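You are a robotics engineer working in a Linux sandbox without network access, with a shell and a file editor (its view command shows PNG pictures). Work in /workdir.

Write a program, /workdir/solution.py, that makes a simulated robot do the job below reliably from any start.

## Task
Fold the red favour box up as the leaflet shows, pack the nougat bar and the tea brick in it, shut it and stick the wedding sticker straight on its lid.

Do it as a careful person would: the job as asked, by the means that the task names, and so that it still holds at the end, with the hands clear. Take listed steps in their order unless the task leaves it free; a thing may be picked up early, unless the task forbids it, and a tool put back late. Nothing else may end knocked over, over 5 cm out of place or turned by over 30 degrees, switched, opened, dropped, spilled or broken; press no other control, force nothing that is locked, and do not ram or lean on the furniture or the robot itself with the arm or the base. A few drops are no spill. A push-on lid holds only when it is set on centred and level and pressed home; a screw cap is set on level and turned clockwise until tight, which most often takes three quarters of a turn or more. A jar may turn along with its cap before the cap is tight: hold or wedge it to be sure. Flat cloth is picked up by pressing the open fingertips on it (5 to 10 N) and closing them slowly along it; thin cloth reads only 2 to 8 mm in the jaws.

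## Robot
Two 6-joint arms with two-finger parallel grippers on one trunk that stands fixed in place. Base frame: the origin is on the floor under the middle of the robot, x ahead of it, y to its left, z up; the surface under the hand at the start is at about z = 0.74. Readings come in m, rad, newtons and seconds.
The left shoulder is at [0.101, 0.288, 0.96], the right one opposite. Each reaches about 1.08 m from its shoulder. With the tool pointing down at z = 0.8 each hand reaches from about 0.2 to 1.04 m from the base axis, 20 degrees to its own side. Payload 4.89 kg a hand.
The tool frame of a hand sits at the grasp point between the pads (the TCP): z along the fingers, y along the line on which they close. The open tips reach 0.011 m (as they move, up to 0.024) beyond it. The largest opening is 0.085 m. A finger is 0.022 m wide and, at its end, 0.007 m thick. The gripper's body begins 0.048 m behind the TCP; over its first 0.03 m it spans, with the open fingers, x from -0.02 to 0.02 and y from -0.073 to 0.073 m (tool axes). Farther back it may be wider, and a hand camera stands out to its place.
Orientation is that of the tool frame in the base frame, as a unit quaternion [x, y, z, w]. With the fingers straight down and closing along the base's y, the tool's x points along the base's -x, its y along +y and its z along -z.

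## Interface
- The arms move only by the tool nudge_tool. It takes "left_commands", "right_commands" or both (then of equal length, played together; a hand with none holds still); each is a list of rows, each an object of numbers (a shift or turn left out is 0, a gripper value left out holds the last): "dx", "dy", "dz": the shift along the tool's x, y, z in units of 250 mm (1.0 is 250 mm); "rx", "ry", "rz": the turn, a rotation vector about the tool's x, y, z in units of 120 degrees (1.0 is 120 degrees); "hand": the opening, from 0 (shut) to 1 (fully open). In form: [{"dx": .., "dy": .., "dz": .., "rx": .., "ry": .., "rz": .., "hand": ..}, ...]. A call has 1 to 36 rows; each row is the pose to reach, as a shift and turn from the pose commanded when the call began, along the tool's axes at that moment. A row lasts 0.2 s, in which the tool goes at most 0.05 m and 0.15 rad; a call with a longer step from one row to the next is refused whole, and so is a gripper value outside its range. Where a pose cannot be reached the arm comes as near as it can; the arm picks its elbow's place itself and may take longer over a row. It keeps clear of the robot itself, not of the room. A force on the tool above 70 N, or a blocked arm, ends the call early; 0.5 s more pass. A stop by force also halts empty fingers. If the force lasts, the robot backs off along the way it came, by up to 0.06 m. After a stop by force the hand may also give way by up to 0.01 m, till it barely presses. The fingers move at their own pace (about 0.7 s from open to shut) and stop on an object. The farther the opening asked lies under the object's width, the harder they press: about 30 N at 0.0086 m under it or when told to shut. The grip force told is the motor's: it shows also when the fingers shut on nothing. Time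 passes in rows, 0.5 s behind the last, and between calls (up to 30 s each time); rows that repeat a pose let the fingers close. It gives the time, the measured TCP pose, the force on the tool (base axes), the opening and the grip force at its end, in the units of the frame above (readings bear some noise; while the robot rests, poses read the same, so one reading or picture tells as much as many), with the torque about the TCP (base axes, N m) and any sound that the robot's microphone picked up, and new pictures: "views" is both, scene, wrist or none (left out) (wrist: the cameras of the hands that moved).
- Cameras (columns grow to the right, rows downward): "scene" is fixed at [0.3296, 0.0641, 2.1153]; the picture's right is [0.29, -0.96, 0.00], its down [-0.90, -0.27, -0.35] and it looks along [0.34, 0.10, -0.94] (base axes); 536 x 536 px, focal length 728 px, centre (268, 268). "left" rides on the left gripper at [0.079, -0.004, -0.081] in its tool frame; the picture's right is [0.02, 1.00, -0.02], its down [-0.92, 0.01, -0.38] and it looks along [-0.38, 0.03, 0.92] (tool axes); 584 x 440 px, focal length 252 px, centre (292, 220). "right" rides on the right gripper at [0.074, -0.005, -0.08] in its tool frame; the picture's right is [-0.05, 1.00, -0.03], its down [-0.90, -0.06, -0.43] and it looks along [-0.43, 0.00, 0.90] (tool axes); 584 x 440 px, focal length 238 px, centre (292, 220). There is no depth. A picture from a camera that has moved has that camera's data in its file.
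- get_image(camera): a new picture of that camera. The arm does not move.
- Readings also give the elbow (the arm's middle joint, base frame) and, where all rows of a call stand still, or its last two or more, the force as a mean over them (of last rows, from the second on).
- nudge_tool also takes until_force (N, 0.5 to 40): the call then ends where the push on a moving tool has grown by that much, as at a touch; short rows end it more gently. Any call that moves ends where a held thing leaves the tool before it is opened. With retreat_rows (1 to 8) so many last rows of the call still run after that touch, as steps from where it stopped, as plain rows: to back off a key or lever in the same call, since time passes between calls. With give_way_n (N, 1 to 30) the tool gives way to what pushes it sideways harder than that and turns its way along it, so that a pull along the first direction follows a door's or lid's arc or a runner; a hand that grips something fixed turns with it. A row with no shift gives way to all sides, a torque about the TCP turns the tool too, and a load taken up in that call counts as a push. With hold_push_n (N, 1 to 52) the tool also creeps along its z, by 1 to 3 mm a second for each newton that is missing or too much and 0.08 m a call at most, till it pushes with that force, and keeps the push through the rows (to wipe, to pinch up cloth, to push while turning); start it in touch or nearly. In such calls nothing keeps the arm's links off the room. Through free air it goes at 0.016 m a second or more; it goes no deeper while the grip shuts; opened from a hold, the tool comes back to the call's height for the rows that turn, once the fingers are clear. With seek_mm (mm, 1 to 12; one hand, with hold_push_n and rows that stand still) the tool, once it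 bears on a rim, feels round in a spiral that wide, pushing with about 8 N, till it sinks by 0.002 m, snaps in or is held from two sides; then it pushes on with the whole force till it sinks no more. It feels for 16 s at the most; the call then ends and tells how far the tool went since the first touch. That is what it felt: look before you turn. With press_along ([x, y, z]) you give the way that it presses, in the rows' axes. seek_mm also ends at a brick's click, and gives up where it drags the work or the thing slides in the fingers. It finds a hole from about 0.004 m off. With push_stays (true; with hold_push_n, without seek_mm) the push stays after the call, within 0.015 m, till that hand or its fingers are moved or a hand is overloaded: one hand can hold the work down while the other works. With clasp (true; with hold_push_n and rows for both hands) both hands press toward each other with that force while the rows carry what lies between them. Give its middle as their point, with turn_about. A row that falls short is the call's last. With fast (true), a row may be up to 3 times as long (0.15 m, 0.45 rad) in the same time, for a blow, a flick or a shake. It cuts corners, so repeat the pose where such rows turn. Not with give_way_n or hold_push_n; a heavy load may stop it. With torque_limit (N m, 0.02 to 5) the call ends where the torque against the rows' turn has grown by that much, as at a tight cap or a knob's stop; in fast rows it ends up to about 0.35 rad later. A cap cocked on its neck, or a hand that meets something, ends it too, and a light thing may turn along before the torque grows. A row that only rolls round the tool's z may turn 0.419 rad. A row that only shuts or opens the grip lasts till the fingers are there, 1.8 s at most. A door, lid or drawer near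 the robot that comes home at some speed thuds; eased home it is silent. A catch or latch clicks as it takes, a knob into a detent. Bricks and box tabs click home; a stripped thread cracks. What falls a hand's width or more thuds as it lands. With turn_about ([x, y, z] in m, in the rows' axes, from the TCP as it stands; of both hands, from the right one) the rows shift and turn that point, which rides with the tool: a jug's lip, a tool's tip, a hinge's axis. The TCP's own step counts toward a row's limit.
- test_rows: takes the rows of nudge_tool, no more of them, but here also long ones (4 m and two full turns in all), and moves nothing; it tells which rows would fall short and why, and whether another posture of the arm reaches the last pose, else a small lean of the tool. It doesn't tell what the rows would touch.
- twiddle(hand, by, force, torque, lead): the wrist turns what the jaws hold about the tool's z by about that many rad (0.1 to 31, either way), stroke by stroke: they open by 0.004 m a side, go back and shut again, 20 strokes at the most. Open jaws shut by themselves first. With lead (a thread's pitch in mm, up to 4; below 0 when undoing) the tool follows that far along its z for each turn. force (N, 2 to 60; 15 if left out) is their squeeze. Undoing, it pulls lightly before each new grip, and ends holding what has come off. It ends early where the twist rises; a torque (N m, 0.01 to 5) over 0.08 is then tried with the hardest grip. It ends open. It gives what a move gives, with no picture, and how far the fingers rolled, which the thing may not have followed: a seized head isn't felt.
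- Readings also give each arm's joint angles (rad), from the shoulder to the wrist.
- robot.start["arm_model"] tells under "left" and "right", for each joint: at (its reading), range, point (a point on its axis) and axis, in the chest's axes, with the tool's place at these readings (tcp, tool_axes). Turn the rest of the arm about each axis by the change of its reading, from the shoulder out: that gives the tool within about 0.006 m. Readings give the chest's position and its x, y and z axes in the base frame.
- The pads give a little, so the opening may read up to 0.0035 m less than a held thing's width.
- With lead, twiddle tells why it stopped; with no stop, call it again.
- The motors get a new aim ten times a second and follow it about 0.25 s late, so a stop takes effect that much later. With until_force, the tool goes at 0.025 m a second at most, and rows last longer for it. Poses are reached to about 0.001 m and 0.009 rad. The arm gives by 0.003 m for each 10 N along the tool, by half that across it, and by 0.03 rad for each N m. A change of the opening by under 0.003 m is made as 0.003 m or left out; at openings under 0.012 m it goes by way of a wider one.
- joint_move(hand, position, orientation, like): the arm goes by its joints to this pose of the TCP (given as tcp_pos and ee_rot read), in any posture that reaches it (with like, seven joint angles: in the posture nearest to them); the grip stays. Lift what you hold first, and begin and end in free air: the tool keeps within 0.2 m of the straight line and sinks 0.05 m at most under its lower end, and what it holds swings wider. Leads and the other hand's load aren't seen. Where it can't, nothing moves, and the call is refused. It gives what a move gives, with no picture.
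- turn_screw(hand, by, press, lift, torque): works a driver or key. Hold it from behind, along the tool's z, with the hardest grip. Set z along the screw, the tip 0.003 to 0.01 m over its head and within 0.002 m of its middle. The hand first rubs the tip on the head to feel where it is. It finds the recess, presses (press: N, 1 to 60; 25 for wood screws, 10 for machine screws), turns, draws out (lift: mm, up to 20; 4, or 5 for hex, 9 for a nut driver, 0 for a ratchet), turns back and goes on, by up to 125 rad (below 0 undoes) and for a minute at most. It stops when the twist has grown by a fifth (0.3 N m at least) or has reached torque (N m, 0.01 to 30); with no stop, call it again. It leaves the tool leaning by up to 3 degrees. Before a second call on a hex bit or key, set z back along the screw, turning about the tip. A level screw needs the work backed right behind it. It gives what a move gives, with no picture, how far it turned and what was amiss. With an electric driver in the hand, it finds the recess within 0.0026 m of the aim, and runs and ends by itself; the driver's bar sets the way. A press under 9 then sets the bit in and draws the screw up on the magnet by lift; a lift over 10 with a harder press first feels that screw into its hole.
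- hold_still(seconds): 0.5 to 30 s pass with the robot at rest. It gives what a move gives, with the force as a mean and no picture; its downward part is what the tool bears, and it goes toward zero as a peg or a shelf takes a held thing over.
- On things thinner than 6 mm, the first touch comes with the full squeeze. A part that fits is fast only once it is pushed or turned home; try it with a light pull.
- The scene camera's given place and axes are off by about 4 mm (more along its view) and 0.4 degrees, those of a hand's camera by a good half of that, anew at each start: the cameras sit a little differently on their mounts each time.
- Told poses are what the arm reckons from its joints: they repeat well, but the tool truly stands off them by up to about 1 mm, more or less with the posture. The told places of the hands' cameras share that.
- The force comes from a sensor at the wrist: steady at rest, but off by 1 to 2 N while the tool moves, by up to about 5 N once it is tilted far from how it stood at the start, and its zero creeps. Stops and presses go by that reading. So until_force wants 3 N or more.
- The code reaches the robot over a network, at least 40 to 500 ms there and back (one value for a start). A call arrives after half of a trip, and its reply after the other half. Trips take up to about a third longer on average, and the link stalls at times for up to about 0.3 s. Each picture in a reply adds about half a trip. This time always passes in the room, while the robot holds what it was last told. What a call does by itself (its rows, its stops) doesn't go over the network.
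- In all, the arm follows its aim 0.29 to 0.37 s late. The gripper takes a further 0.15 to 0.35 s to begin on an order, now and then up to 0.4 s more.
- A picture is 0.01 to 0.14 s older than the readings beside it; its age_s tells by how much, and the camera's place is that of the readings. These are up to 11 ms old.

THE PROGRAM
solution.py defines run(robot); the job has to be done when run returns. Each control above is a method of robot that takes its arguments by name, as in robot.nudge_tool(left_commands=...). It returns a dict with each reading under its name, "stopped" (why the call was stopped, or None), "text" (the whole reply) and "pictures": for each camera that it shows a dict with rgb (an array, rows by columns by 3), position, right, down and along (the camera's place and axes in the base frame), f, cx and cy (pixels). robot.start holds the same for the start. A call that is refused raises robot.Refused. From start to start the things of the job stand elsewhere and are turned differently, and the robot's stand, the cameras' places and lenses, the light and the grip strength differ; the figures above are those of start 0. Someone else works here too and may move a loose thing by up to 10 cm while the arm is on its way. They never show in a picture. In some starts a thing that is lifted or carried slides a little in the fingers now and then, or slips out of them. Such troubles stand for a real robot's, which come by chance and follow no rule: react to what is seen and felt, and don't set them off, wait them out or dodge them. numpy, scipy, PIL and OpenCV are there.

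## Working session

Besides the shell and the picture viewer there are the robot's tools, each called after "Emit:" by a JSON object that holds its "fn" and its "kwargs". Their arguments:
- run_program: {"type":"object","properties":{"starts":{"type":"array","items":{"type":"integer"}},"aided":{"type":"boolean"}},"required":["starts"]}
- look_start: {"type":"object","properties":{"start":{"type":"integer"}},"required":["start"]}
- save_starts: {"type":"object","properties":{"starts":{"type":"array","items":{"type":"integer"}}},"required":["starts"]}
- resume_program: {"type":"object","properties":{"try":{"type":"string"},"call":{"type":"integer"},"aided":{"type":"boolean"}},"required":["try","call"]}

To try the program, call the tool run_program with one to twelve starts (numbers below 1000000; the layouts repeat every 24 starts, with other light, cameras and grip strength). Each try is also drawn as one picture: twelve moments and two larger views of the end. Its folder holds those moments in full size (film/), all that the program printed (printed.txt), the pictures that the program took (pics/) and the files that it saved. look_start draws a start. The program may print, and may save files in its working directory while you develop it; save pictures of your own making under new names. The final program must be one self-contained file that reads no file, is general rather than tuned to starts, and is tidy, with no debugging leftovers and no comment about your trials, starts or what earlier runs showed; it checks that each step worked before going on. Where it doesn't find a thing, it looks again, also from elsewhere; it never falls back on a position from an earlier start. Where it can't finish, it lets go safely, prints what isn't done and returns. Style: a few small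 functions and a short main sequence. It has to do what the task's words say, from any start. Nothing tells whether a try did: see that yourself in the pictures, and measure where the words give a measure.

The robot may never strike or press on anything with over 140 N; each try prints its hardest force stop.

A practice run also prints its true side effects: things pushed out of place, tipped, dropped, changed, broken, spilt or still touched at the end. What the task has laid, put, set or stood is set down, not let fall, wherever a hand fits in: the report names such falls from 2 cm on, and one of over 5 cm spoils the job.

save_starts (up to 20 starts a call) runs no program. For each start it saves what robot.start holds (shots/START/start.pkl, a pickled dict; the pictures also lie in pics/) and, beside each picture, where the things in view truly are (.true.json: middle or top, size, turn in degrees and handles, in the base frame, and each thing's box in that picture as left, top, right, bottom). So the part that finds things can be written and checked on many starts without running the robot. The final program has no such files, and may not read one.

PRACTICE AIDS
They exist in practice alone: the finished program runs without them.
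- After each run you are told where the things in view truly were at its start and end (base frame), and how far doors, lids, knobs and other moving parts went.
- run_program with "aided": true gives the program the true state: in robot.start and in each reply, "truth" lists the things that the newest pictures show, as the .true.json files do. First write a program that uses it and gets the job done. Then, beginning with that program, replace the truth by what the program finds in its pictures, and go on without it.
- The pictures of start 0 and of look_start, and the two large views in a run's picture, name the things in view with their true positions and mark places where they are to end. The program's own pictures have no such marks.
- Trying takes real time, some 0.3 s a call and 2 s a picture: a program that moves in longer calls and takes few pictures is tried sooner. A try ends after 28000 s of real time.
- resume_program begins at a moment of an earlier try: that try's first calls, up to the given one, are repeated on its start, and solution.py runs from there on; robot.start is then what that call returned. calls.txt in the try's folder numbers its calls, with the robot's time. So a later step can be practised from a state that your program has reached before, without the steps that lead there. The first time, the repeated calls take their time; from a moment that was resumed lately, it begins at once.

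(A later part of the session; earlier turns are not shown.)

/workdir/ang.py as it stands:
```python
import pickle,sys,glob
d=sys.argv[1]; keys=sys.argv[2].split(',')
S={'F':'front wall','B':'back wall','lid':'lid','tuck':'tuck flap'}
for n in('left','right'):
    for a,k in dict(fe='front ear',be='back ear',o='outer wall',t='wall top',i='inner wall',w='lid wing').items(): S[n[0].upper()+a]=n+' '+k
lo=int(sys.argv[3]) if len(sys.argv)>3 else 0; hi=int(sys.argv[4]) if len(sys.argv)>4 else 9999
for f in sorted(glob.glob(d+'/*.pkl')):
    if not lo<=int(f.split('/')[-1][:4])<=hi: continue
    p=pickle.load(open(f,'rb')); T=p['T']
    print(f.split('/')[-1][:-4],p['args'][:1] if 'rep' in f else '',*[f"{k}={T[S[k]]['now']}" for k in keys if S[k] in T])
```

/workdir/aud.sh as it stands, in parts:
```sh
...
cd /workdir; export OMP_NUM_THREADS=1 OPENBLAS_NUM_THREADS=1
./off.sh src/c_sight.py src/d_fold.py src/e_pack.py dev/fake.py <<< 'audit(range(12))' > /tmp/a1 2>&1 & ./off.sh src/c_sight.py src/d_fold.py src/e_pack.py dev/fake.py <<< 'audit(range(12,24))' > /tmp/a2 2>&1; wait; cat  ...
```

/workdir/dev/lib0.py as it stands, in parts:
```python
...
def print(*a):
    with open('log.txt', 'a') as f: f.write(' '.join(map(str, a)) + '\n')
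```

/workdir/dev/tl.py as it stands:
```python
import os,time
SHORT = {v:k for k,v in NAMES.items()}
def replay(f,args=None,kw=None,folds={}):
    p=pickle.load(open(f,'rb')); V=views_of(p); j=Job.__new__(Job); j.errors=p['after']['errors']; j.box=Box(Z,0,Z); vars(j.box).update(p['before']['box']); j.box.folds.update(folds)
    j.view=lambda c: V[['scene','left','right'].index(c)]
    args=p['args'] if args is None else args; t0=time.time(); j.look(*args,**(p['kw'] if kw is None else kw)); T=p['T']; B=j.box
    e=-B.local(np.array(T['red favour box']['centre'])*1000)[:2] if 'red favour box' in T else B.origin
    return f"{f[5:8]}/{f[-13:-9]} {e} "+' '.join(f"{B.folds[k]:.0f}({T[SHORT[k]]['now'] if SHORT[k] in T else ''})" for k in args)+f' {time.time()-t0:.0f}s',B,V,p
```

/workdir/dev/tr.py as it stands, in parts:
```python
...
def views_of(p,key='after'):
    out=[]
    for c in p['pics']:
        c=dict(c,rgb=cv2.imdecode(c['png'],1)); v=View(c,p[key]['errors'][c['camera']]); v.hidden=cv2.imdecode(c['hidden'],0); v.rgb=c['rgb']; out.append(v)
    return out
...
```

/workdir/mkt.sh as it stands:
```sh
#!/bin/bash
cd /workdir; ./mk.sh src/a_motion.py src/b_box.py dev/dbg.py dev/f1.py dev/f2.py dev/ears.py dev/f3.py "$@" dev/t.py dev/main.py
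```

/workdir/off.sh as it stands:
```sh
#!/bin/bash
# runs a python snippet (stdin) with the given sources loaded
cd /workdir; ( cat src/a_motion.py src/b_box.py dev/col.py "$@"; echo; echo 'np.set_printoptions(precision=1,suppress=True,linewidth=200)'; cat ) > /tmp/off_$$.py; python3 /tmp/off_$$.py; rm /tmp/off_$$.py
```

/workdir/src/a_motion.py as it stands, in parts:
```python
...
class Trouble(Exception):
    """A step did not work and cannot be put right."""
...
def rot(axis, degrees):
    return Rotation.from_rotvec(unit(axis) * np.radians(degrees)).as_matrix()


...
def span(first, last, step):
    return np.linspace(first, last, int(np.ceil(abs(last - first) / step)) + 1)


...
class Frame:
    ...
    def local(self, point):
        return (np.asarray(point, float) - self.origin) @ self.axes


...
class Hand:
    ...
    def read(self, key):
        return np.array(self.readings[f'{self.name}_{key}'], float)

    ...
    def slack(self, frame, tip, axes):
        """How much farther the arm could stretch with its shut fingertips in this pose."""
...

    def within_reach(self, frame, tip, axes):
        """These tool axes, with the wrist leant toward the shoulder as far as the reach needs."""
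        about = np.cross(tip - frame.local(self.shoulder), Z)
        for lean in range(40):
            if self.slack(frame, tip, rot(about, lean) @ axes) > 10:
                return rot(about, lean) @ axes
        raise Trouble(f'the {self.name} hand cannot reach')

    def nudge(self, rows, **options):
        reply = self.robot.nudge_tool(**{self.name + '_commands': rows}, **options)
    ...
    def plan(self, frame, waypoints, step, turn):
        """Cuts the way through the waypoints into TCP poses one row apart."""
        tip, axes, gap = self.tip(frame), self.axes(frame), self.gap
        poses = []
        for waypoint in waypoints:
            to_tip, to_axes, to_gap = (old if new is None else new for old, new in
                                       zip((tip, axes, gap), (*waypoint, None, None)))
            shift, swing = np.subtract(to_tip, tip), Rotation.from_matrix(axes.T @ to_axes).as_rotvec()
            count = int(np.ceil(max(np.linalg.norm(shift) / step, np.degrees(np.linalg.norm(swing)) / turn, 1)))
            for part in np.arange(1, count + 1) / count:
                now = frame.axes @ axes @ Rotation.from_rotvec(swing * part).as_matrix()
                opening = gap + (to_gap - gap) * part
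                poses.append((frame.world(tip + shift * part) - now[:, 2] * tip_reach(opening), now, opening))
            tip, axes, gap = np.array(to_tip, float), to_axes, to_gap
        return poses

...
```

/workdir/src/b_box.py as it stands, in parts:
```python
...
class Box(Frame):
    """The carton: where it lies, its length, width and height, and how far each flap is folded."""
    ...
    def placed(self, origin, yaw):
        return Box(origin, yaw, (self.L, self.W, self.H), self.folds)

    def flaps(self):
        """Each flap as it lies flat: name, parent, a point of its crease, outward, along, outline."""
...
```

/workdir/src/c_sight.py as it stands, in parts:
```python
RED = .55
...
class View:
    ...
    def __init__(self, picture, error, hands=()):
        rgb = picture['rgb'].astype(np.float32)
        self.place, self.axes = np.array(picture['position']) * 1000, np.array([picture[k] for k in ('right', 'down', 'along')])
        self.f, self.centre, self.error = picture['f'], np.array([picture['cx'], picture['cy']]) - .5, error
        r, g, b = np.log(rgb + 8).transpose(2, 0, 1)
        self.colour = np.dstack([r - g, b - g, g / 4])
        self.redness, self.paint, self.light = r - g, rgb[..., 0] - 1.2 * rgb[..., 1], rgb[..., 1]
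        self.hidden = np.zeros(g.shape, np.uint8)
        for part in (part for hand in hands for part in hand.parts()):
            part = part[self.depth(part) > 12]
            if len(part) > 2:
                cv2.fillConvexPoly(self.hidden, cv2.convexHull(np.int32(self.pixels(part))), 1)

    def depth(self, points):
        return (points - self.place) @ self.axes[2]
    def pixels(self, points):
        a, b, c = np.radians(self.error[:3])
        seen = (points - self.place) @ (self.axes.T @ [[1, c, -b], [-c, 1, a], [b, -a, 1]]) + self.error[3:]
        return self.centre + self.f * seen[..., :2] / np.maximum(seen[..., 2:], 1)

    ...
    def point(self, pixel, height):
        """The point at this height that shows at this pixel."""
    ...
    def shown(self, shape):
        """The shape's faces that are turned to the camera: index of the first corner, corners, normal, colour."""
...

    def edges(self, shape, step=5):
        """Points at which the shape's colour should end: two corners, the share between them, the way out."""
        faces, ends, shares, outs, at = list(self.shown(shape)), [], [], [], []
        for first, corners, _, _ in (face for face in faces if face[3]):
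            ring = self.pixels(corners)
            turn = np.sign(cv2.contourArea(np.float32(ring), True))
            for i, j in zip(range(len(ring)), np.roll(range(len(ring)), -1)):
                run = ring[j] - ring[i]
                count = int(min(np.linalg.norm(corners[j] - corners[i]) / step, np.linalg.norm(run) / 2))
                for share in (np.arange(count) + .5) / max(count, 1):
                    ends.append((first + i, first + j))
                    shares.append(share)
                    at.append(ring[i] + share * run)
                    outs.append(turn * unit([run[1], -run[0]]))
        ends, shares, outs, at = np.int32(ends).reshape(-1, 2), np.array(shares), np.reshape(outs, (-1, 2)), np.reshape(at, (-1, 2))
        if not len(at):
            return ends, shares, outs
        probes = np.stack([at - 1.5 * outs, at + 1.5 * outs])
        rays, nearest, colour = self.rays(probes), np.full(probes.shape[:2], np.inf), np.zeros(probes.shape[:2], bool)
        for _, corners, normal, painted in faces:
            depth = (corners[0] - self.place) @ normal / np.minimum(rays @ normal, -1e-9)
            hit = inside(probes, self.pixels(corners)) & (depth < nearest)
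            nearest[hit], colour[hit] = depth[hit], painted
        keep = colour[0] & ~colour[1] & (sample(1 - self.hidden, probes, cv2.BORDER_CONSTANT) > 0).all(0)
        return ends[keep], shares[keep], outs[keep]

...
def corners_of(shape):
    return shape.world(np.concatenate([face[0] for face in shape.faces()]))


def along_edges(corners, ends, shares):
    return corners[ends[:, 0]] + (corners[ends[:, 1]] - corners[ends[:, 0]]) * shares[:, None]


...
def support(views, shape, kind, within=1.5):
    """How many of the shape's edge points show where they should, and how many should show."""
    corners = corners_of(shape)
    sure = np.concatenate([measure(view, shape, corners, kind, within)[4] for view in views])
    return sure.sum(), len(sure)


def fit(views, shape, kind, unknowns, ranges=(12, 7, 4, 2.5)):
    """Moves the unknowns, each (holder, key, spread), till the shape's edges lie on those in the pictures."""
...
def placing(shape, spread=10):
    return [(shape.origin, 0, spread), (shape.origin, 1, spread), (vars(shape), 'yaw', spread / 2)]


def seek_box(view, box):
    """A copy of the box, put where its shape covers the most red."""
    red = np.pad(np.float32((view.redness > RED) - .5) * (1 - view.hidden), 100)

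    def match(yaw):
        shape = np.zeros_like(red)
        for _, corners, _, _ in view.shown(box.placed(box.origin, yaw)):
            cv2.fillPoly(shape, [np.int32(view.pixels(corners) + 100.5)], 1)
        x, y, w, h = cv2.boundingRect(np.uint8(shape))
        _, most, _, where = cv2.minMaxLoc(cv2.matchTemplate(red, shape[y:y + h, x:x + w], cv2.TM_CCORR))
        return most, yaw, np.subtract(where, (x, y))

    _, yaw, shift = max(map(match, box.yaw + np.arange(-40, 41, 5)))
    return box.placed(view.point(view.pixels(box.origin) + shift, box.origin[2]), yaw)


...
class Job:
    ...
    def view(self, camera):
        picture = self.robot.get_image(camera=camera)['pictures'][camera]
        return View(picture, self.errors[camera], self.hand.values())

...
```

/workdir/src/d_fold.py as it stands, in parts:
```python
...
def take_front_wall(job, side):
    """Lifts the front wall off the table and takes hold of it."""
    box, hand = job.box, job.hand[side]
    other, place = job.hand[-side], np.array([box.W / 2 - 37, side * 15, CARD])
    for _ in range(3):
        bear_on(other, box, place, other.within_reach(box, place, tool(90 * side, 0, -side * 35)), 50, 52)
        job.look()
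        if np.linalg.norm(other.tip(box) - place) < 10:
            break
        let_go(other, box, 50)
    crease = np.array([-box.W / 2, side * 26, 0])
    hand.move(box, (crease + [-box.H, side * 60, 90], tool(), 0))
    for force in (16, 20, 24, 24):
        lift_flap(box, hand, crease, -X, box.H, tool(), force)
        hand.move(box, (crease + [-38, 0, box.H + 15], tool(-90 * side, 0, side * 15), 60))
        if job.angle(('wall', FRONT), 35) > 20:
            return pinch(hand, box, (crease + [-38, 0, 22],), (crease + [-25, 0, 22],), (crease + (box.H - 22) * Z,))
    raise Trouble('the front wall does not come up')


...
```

```bash
cd /workdir && python3 ang.py runs/050_start8 F,B,Lo,Ro,Lt,Rt,Li,Ri,lid,tuck,Lw,Rw | tail -3; cat > dev/sh.py <<'E'
def show(f, out, cams=(0,1,2), box=None, sc=1):
    p=pickle.load(open(f,'rb')); V=views_of(p); B=Box(Z,0,Z); vars(B).update(p['after']['box']); B=box or B; ims=[]
    for k in cams:
        v=V[k]; im=v.rgb[...,::-1].copy(); im[v.hidden>0]=im[v.hidden>0]//2+(60,30,0)
        ends,shares,outs=v.edges(B); P=v.pixels(along_edges(corners_of(B),ends,shares)) if len(ends) else np.zeros((0,2))
        if im.shape[0]==536:
            c=np.int32(np.clip(v.pixels(B.origin+40*Z),110,426)); im=cv2.resize(im[c[1]-110:c[1]+110,c[0]-110:c[0]+110],None,fx=2,fy=2,interpolation=cv2.INTER_CUBIC); P=(P-c+110.5)*2-.5
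        for u in P: cv2.circle(im,(int(u[0]+.5),int(u[1]+.5)),1,(0,255,0),-1)
        ims.append(im)
    im=np.hstack(ims)
    if out: cv2.imwrite(out,cv2.resize(im,None,fx=sc,fy=sc,interpolation=cv2.INTER_AREA))
    return im
E
./off.sh src/c_sight.py dev/tr.py dev/tl.py dev/sh.py <<'E'
ims=[]
for f in ('runs/051_start4/0105_look.pkl','runs/051_start5/0160_look.pkl','runs/051_start4/0187_look.pkl'):
    r=replay(f); print(r[0]); ims.append(show(f,None))
    p=r[3]; V=r[2]; B=Box(Z,0,Z); vars(B).update(p['after']['box']); k=p['args'][0]; a0=B.folds[k]
    for a in (a0,r[1].folds[k]):
        B.folds[k]=a; print(round(a),[tuple(np.round(support([v],B,red_edge))) for v in V])
cv2.imwrite('v/bad1.png',np.vstack(ims))
E
```

```text
0464_rep ['pinched'] F=89.3 B=91.1 Lo=89.7 Ro=89.6 Lt=79.1 Rt=92.4 Li=100.2 Ri=87.0 lid=91.4 tuck=88.2 Lw=89.9
0469_look  F=89.3 B=91.1 Lo=89.7 Ro=89.6 Lt=79.1 Rt=92.4 Li=100.2 Ri=87.0 lid=91.4 tuck=88.2 Lw=89.9
0508_look  F=89.3 B=91.0 Lo=89.7 Ro=89.6 Lt=79.1 Rt=92.4 Li=100.2 Ri=87.0 lid=91.5 tuck=88.1 Lw=89.9 Rw=90.7
051/0105 [1.1 0.3] 115(94.6) 3s
115 [(np.float64(173.0), np.float64(299.0)), (np.float64(76.0), np.float64(197.0)), (np.float64(33.0), np.float64(33.0))]
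115 [(np.float64(173.0), np.float64(299.0)), (np.float64(76.0), np.float64(197.0)), (np.float64(33.0), np.float64(33.0))]
051/0160 [-0.2  0.1] -0(77.2) 3s
0 [(np.float64(177.0), np.float64(244.0)), (np.float64(262.0), np.float64(322.0)), (np.float64(33.0), np.float64(33.0))]
0 [(np.float64(177.0), np.float64(244.0)), (np.float64(262.0), np.float64(322.0)), (np.float64(33.0), np.float64(33.0))]
051/0187 [-0.  -0.6] 110(-33.3) 6s
110 [(np.float64(246.0), np.float64(280.0)), (np.float64(33.0), np.float64(33.0)), (np.float64(323.0), np.float64(365.0))]
110 [(np.float64(246.0), np.float64(280.0)), (np.float64(33.0), np.float64(33.0)), (np.float64(323.0), np.float64(365.0))]
```

View /workdir/v/bad1.png

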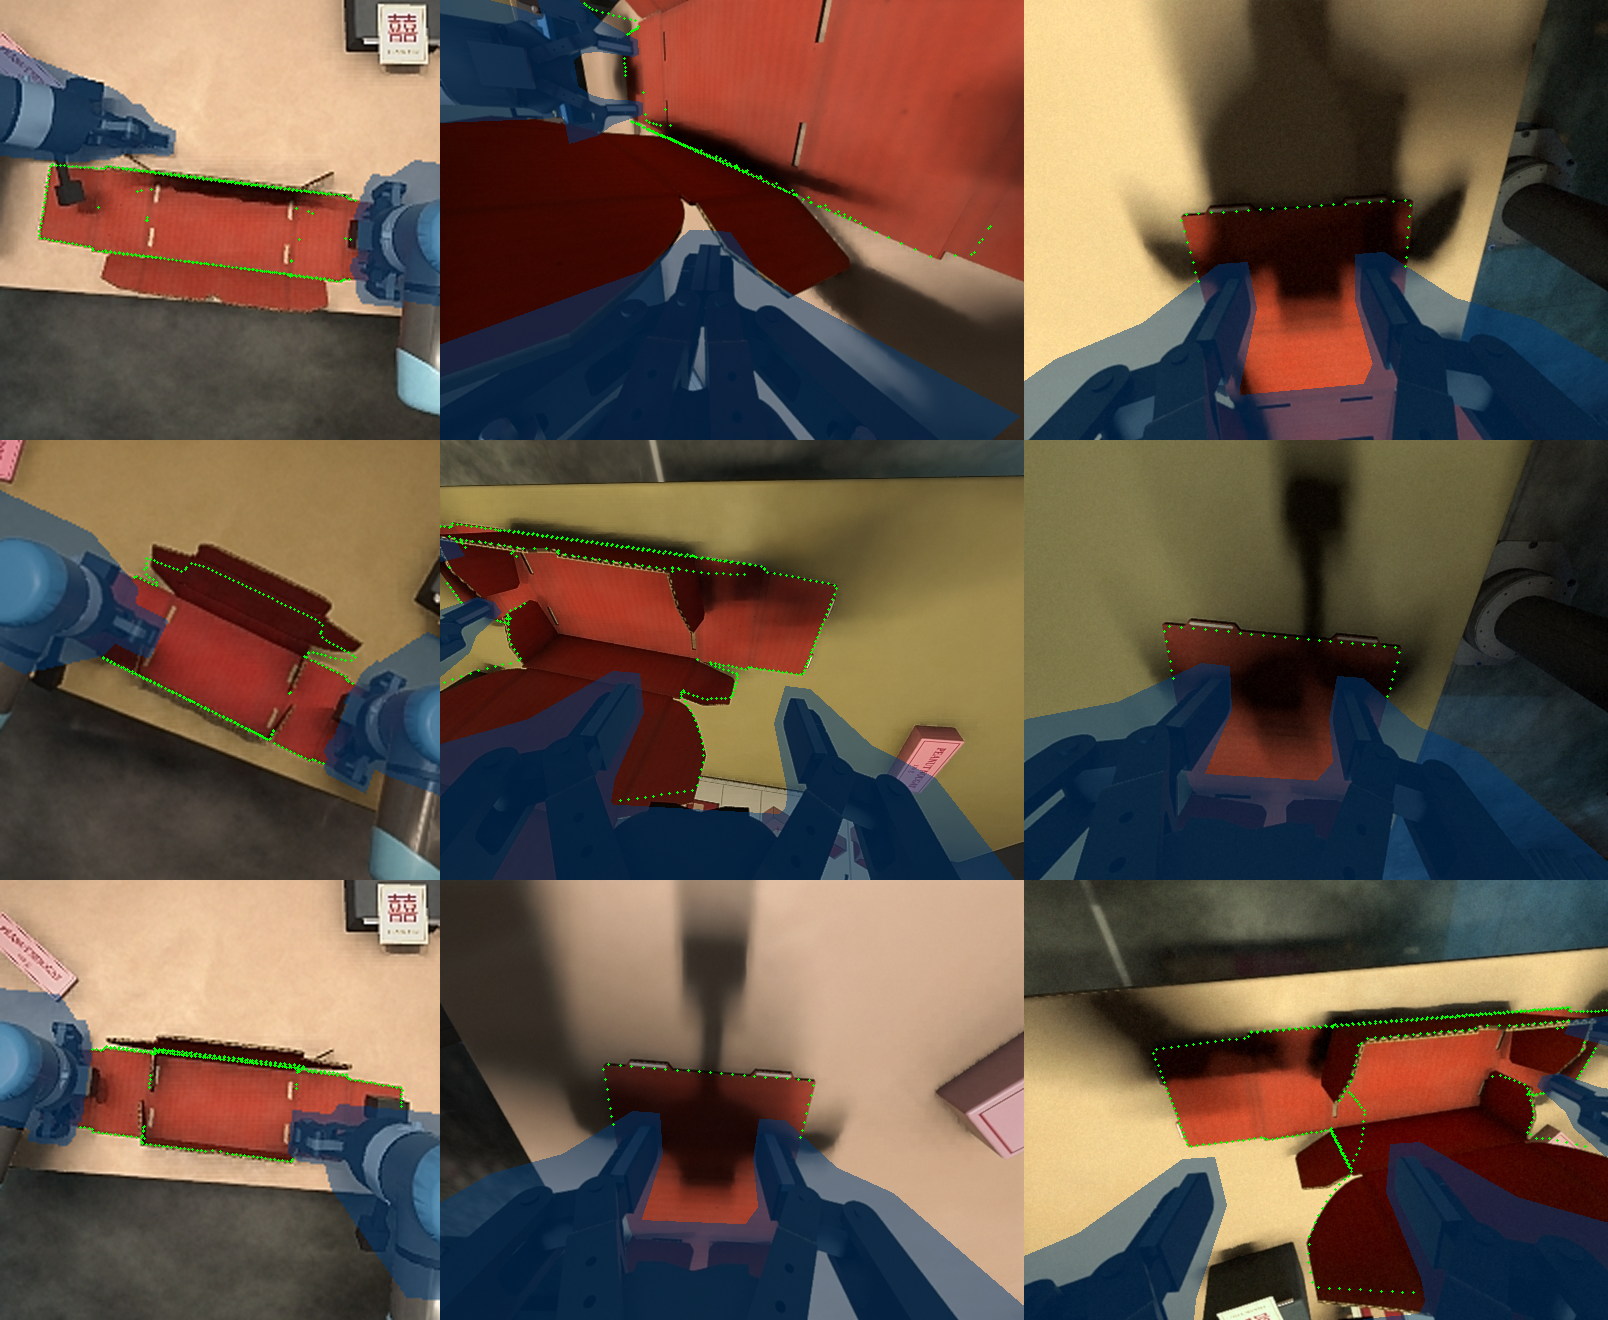

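```bash
cd /workdir && cat > dev/reg.py <<'E'
import sys, multiprocessing
def one(f):
    p=pickle.load(open(f,'rb'))
    if not p['args'] or len(p['pics'])!=3 or not all(isinstance(k,(str,tuple)) for k in p['args']) or set(p['kw'])-{'swing'}: return
    T=p['T']; ks=[k for k in p['args'] if SHORT[k] in T]
    if not ks: return
    s,B,V,p=replay(f,folds=PRE(p))
    return f,s,max(abs(B.folds[k]-T[SHORT[k]]['now']) for k in ks),SHORT[ks[0]]
def PRE(p): return {}
def regress(pat,lim=4):
    with multiprocessing.get_context('fork').Pool(2) as P: R=[r for r in P.map(one,sorted(glob.glob(pat)),1) if r]
    for f,s,e,k in R:
        if e>lim: print(k,s)
    print(len(R),'looks; median',np.median([r[2] for r in R]),'over',sum(r[2]>lim for r in R))
E
cat > reg.sh <<'E'
#!/bin/bash
export OMP_NUM_THREADS=1 OPENBLAS_NUM_THREADS=1; /workdir/off.sh src/c_sight.py dev/tr.py dev/tl.py dev/sh.py dev/reg.py
E
chmod +x reg.sh; ls runs/*/*_look.pkl | cut -d/ -f2 | uniq -c | tr '\n' ' '; time ./reg.sh <<'E'
regress('runs/0[45]*/*_look.pkl')
E
```

```text
     18 044_start8       9 047_start8       9 048_start8       4 049_start8       4 050_start8       6 051_start1      17 051_start4      17 051_start5       6 052_start1       7 055_start1       5 056_start1 left inner wall 044/0204 [-1.1 -0.2] 40() 16(33.5) 1s
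left outer wall 044/0228 [-0.6 -0.1] 93(52.5) 79(79.3) 80() 1s
right inner wall 047/0283 [-0.3 -2.4] 41() 18(34.3) 1s
right inner wall 048/0284 [-0.3  0.2] 38() 18(35.4) 1s
lid 049/0447 [ 0.3 -1.6] 89(43.8) 1s
back wall 051/0105 [1.1 0.3] 115(94.6) 4s
right back ear 051/0187 [-0.  -0.6] 110(-33.3) 7s
left front ear 051/0160 [-0.2  0.1] -0(77.2) 4s
62 looks; median 0.6597829182265968 over 8
real	1m31.409s
user	3m0.543s
sys	0m0.574s
```

```bash
cd /workdir && ./reg.sh <<'E'
def cover(view, box):
    shape = np.zeros_like(view.hidden)
    for _, corners, _, _ in view.shown(box):
        cv2.fillPoly(shape, [np.int32(view.pixels(corners) + .5)], 1)
    return ((view.redness > RED) - .5)[shape > view.hidden].sum()
for f in ('runs/051_start4/0105_look.pkl','runs/051_start5/0160_look.pkl','runs/051_start4/0187_look.pkl','runs/051_start5/0153_look.pkl','runs/049_start8/0447_look.pkl','runs/044_start8/0228_look.pkl'):
    p=pickle.load(open(f,'rb')); V=views_of(p); B=Box(Z,0,Z); vars(B).update(p['before']['box']); k=p['args'][0]; T=p['T']
    print(f,k,p['kw'],{SHORT[q][:14]:(round(v),T.get(SHORT[q],{}).get('now')) for q,v in B.folds.items()})
    fit(V,B,red_edge,placing(B,6)+[(B.folds,q,4) for q in B.folds if q!=k],(10,5))
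    print(np.array([*B.folds.values()]))
    t=T[SHORT[k]]['now']; R=[]
    for a in (t+np.arange(-5,6)*(16 if 'ear' in k else 5)):
        B.folds[k]=a; s,d=support(V,B,red_edge); R.append((a,s,d,s-.3*d,*[cover(v,B) for v in V]))
    R=np.array(R); R[:,1:]-=R[5,1:]; print(R.T.round().astype(int))
E
```

```text
runs/051_start4/0105_look.pkl ('wall', 1) {'swing': 35} {'front wall': (89, None), 'back wall': (85, 94.6)}
[89. 85.]
[[    70     75     80     85     90     95    100    105    110    115    120]
 [  -274   -272   -276   -268   -257      0   -173   -173   -170   -133   -157]
 [  -150   -162   -167   -175   -175      0   -118   -146   -141    -30    -90]
 [  -229   -224   -226   -215   -205      0   -137   -130   -127   -124   -130]
 [ -1938  -1590  -1228   -847   -475      0    103    106    106    106    224]
 [ -4647  -3151  -1895   -984   -308      0  -1812 -16782 -19996 -24614 -24866]
 [     0      0      0      0      0      0      0      0      0      0      0]]
runs/051_start5/0160_look.pkl ('ear', -1, 1) {'swing': 80} {'front wall': (84, None), 'back wall': (91, None), 'right back ear': (91, 89.3), 'right front ea': (80, 78.2), 'left back ear': (-12, None), 'left front ear': (50, 77.2)}
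[ 83.4  84.6  91.8  79.7 -13.6  50. ]
[[ -3  13  29  45  61  77  93 109 125 141 157]
 [ -3 -12 -10  -9  -7   0  -9 -11 -14 -15 -12]
 [ 13  -3  -1   3   2   0  -4  -2  -6  -6  -5]
 [ -7 -11 -10 -10  -8   0  -8 -10 -12 -13 -11]
 [-11   0   0   0   0   0   0   0   0   0   0]
 [-44   0   0   0   0   0   0   0   0   0   0]
 [  0   0   0   0   0   0   0   0   0   0   0]]
runs/051_start4/0187_look.pkl ('ear', 1, -1) {'swing': 80} {'front wall': (83, None), 'back wall': (94, None), 'left back ear': (96, 92.2), 'left front ear': (80, 79.2), 'right back ear': (50, -33.3), 'right front ea': (79, 74.3)}
[82.7 93.9 95.7 80.3 50.  76.5]
[[-113  -97  -81  -65  -49  -33  -17   -1   15   31   47]
 [  -9  -22  -20  -18   -9    0  -17  -25  -37  -34  -29]
 [   8   -1    0    2    3    0    1   -9  -24  -19  -13]
 [ -11  -21  -20  -18  -10    0  -17  -22  -30  -28  -25]
 [  -2  -10  -12  -11  -10    0    8    6    6    6    6]
 [   0    0    0    0    0    0    0    0    0    0    0]
 [-865 -714 -555 -404 -186    0 -223 -446 -526 -632 -698]]
runs/051_start5/0153_look.pkl ('ear', -1, 1) {'swing': 35} {'front wall': (85, None), 'back wall': (91, None), 'right back ear': (91, 89.3), 'right front ea': (80, 78.2), 'left back ear': (-12, None), 'left front ear': (-10, -5.9)}
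[ 84.3  84.7  92.2  79.7 -14.8 -10. ]
[[  -86   -70   -54   -38   -22    -6    10    26    42    58    74]
 [  -36   -37   -32   -26   -20     0   -18   -19   -22   -22   -22]
 [    7    -5    -3    -3     9     0    -6    -3    -3    -2    -5]
 [  -38   -35   -31   -25   -23     0   -16   -18   -21   -21   -21]
 [  -32   -19   -24   -16   -12     0    13    13    13    13    13]
 [-1134  -948  -630  -333  -282     0   -71   -71   -71   -71   -71]
 [    0     0     0     0     0     0     0     0     0     0     0]]
runs/049_start8/0447_look.pkl lid {} {'front wall': (89, None), 'back wall': (90, None), 'left back ear': (90, None), 'left front ear': (90, 89.5), 'right back ear': (90, None), 'right front ea': (90, None), 'left inner wal': (91, 100.2), 'left outer wal': (89, 89.7), 'left wall top': (91, 79.1), 'right inner wa': (90, 87.8), 'right outer wa': (92, 89.6), 'right wall top': (90, 91.6), 'right lid wing': (92, 90.6), 'left lid wing': (88, 89.9), 'lid': (90, 43.8), 'tuck flap': (90, 73.0)}
[89.  92.  90.1 90.  90.  89.9 90.6 89.8 90.7 89.9 91.6 89.9 91.6 88.4 90.  90. ]
[[   19    24    29    34    39    44    49    54    59    64    69]
 [  -19   -19   -20     4    13     0   -12    -6    -4    -4     4]
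 [   57    80    42   114    46     0   -25    14    -4     1    35]
 [  -36   -43   -32   -30    -1     0    -5   -10    -3    -4    -7]
 [ -112  -102   -90   -76   -47     0    10   -12    -8    -4    14]
 [-1629 -1356  -940  -353   419     0 -1130 -2018 -2104 -2184 -2270]
 [-2114 -1597 -1117  -654  -120     0  -567  -944 -1228 -1496 -1682]]
runs/044_start8/0228_look.pkl ('outer', 1) {} {'front wall': (81, 79.3), 'back wall': (80, None), 'left back ear': (90, None), 'left front ear': (90, 78.6), 'right back ear': (88, 87.5), 'right front ea': (80, 63.3), 'left inner wal': (90, 70.4), 'left outer wal': (90, 52.5), 'left wall top': (90, 36.3)}
[79.8 80.2 90.  90.  89.4 80.1 90.  90.  90. ]
[[   28    32    38    42    48    52    58    62    68    72    78]
 [  -86   -84   -81   -70   -38     0   -21   -70   -76   -77   -80]
 [   14    13     6     3     1     0     0     0     1    -3   -19]
 [  -90   -88   -83   -71   -39     0   -21   -70   -76   -76   -74]
 [ -143  -112   -93   -66   -36     0    -4   -36   -80  -108  -148]
 [-1176 -1029  -844  -588  -317     0    46  -126  -352  -586  -782]
 [    0     0     0     0     0     0     0     0     0     0     0]]
```

```bash
cd /workdir && cat > ed.py <<'E'
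def sub(path, *pairs):
    s = open(path).read()
    for a, b in zip(pairs[::2], pairs[1::2]):
        assert s.count(a) == 1, (s.count(a), a)
        s = s.replace(a, b)
    open(path, 'w').write(s)
def fn(path, name, text):
    """replaces a top-level function or a method"""
    import re
    s = open(path).read()
    m = list(re.finditer(r'^( *)def %s\(' % name, s, re.M)); assert len(m) == 1, (name, len(m)); m = m[0]
    ind = len(m[1]); e = re.compile(r'\n+(?= {0,%d}\S)|\n*\Z' % ind).search(s, m.end())
    new = text.strip('\n')
    open(path, 'w').write(s[:m.start()] + new + s[e.start():] if new else s[:m.start()] + s[e.end():])
A, B, C, D, E = ['/workdir/src/' + n for n in ('a_motion.py', 'b_box.py', 'c_sight.py', 'd_fold.py', 'e_pack.py')]
E
python3 - <<'EE'
from ed import *
fn(A,'within_reach','''
    def within_reach(self, frame, tip, axes):
        """These tool axes, with the wrist leant toward the shoulder as far as the reach needs."""
        about = np.cross(tip - frame.local(self.shoulder), Z)
        for lean in np.arange(0, 40, .5):
            if self.slack(frame, tip, rot(about, lean) @ axes) > 8:
                return rot(about, lean) @ axes
        raise Trouble(f'the {self.name} hand cannot reach')
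''')
sub(A,'''            shift, swing = np.subtract(to_tip, tip)''','''            to_axes = self.within_reach(frame, to_tip, to_axes)
            shift, swing = np.subtract(to_tip, tip)''')
sub(C,'''                cv2.fillConvexPoly(self.hidden, cv2.convexHull(np.int32(self.pixels(part))), 1)
''','''                cv2.fillConvexPoly(self.hidden, cv2.convexHull(np.int32(self.pixels(part))), 1)
        self.red = np.float32((self.redness > RED) - .5) * (1 - self.hidden)
''','''    def edges(self, shape, step=5):''','''    def silhouette(self, shape, margin=0):
        covered = np.pad(0 * self.red, margin)
        for _, corners, _, _ in self.shown(shape):
            cv2.fillPoly(covered, [np.int32(self.pixels(corners) + margin + .5)], 1)
        return covered

    def edges(self, shape, step=5):''')
fn(C,'seek_box','''
def seek_box(view, box):
    """A copy of the box, put where its shape covers the most red."""
    def match(yaw):
        shape = view.silhouette(box.placed(box.origin, yaw), 100)
        x, y, w, h = cv2.boundingRect(np.uint8(shape))
        _, most, _, where = cv2.minMaxLoc(cv2.matchTemplate(np.pad(view.red, 100), shape[y:y + h, x:x + w], cv2.TM_CCORR))
        return most, yaw, np.subtract(where, (x, y))

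    _, yaw, shift = max(map(match, box.yaw + np.arange(-40, 41, 5)))
    return box.placed(view.point(view.pixels(box.origin) + shift, box.origin[2]), yaw)
''')
fn(C,'settle','''
def settle(views, box, flaps, swings):
    """Fits the box's place and flaps to the views, and tells how well they then agree."""
    def agreement(folds=()):
        box.folds.update(folds)
        seen, due = support(views, box, red_edge)
        return seen - .3 * due + sum((view.red * view.silhouette(box)).sum() for view in views) / 40

    def folds(spread):
        return [(box.folds, flap, spread if flap in flaps else 3) for flap in box.folds]

    if len(swings):
        fit(views, box, red_edge, placing(box, 6) + folds(.01), (10, 5))
        first, expected = flaps[0], box.folds[flaps[0]]
        box.folds[first] = expected + max(swings, key=lambda swing: agreement({first: expected + swing}) - abs(swing) / 20)
    fit(views, box, red_edge, placing(box, 6) + folds(10), (5, 4, 2.5) if len(swings) else (12, 7, 4, 2.5))
    return agreement()
''')
fn(C,'look','''
    def look(self, *flaps, swings=()):
        """Finds how the box now lies and how these flaps stand; the first may be off by any of the swings."""
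        views = [self.view(camera) for camera in self.errors]
        boxes = [self.box, seek_box(views[0], self.box)]
        if np.linalg.norm(boxes[1].origin - self.box.origin) < 6 and abs(boxes[1].yaw - self.box.yaw) < 6:
            del boxes[1]
        vars(self.box).update(vars(max(boxes, key=lambda box: settle(views, box, flaps, swings))))
''')
fn(C,'angle','''
    def angle(self, flap, expected, least):
        self.box.folds[flap] = expected
        self.look(flap, swings=span(least - expected, 24, 4))
        return self.box.folds[flap]
''')
sub('dev/tl.py',"j.look(*args,**(p['kw'] if kw is None else kw))","kw=dict(p['kw'] if kw is None else kw)\n    if 'swing' in kw: w=kw.pop('swing'); kw['swings']=span(-w-10*(w>70),w,4)\n    j.look(*args,**kw)")
sub('dev/reg.py',"{'swing'}","{'swing','swings'}")
EE
time ./reg.sh <<'E'
regress('runs/0[45]*/*_look.pkl',3)
E
```

```text
left inner wall 044/0204 [-0.7 -0.2] 40() 18(33.5) 1s
left outer wall 044/0228 [-0.4  0.8] 81(52.5) 79(79.3) 80() 1s
right inner wall 047/0283 [-0.2 -2.5] 41() 18(34.3) 1s
right inner wall 048/0284 [-0.2  0.3] 38() 19(35.4) 1s
left lid wing 048/0344 [ 0.8 -2.2] 87(90.5) 8s
lid 049/0447 [ 0.3 -1.5] 89(43.8) 1s
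lid 050/0457 [695.5  -4.4 743.6] 84(91.4) 2s
lid 050/0508 [696.   -7.7 743.6] 88(91.5) 1s
front wall 051/0117 [-0.2  0.2] 113(86.7) 2s
left back ear 051/0140 [-0.   0.8] 96(92.3) 9s
front wall 051/0117 [1.  0.7] 118(85.3) 2s
right front ear 051/0129 [ 0.3 -0. ] -1(78.2) 5s
62 looks; median 0.7018800982990143 over 12
real	1m43.835s
user	3m24.464s
sys	0m0.399s
```

```bash
cd /workdir && cat >> dev/sh.py <<'E'
def curve(f,step=5):
    p=pickle.load(open(f,'rb')); V=views_of(p); B=Box(Z,0,Z); vars(B).update(p['before']['box']); k=p['args'][0]; T=p['T']
    a=dict(B.folds); fit(V,B,red_edge,placing(B,6)+[(B.folds,q,3) for q in B.folds if q!=k],(10,5))
    print(f,k,' '.join(f"{SHORT[q][:12]}:{a[q]:.0f}>{v:.0f}({p['allT'].get(SHORT[q],{}).get('now')})" for q,v in B.folds.items() if q[0]=='wall' or q==k))
    t=T[SHORT[k]]['now']; R=[]
    for a in (t+np.arange(-5,7)*step):
        B.folds[k]=a; s,d=support(V,B,red_edge); R.append((a,s,d,s-.3*d,*[(v.red*v.silhouette(B)).sum() for v in V]))
    R=np.array(R); R[:,1:]-=R[5,1:]; R=R.T.round().astype(int); print(R[abs(R).sum(1)>0]); B.folds[k]=t
    return show(f,None,box=B)
E
./reg.sh <<'E'
cv2.imwrite('v/bad1.png',np.vstack([curve('runs/051_start4/0117_look.pkl'),curve('runs/051_start5/0129_look.pkl',16),curve('runs/050_start8/0457_look.pkl',2)]))
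E
```

```text
runs/051_start4/0117_look.pkl ('wall', -1) front wall:85>85(86.7) back wall:95>95(94.3)
[[   62    67    72    77    82    87    92    97   102   107   112   117]
 [  -51   -56   -57   -52   -36     0   -43   -11    -3    -7    -7    -5]
 [   -4   -12   -15   -16   -31     0   -43   -13    -9    -9   -11    -9]
 [  -49   -52   -52   -47   -27     0   -30    -7    -1    -4    -3    -2]
 [ -575  -481  -372  -249  -109     0    78    78    78    79    78    78]
 [  -40    26    24    28    28     0  -140  -324  -464  -483  -482  -448]
 [-1255  -994  -684  -440  -208     0   266   472   724   954  1230  1330]]
runs/051_start5/0129_look.pkl ('ear', -1, -1) front wall:85>85(85.3) back wall:92>92(91.3) right front :50>50(78.2)
[[ -2  14  30  46  62  78  94 110 126 142 158 174]
 [  3 -11 -11 -10 -10   0 -10  -9 -13 -16 -16 -21]
 [ 16  -2  -1   0   1   0  -6  -3  -5  -7 -10 -23]
 [ -2 -10 -10 -10 -10   0  -8  -8 -12 -14 -13 -14]
 [ -6   0   0   0   0   0   0   0   0   0   0   0]
 [202 115  74  36  12   0   0  12  36  80 154 274]
 [-38   0   0   0   0   0   0   0   0   0   0   0]]
runs/050_start8/0457_look.pkl lid front wall:89>86(89.3) back wall:90>92(91.1) lid:65>65(91.4)
[[  81   83   85   87   89   91   93   95   97   99  101  103]
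 [ -14    5   31   19   23    0   14   19   52   31   44   34]
 [ -35  -32   -6  -24  -22    0   58   61   61   39   44   40]
 [  -4   15   33   27   30    0   -3    1   34   19   30   22]
 [ -28  -10    0    0    0    0    0    0    0    0    0    0]
 [-232 -106   -8    0    0    0   16   16   16   20   20   20]
 [-116  -47  -38  -38  -38    0    0    0    0    0    0   10]]
```

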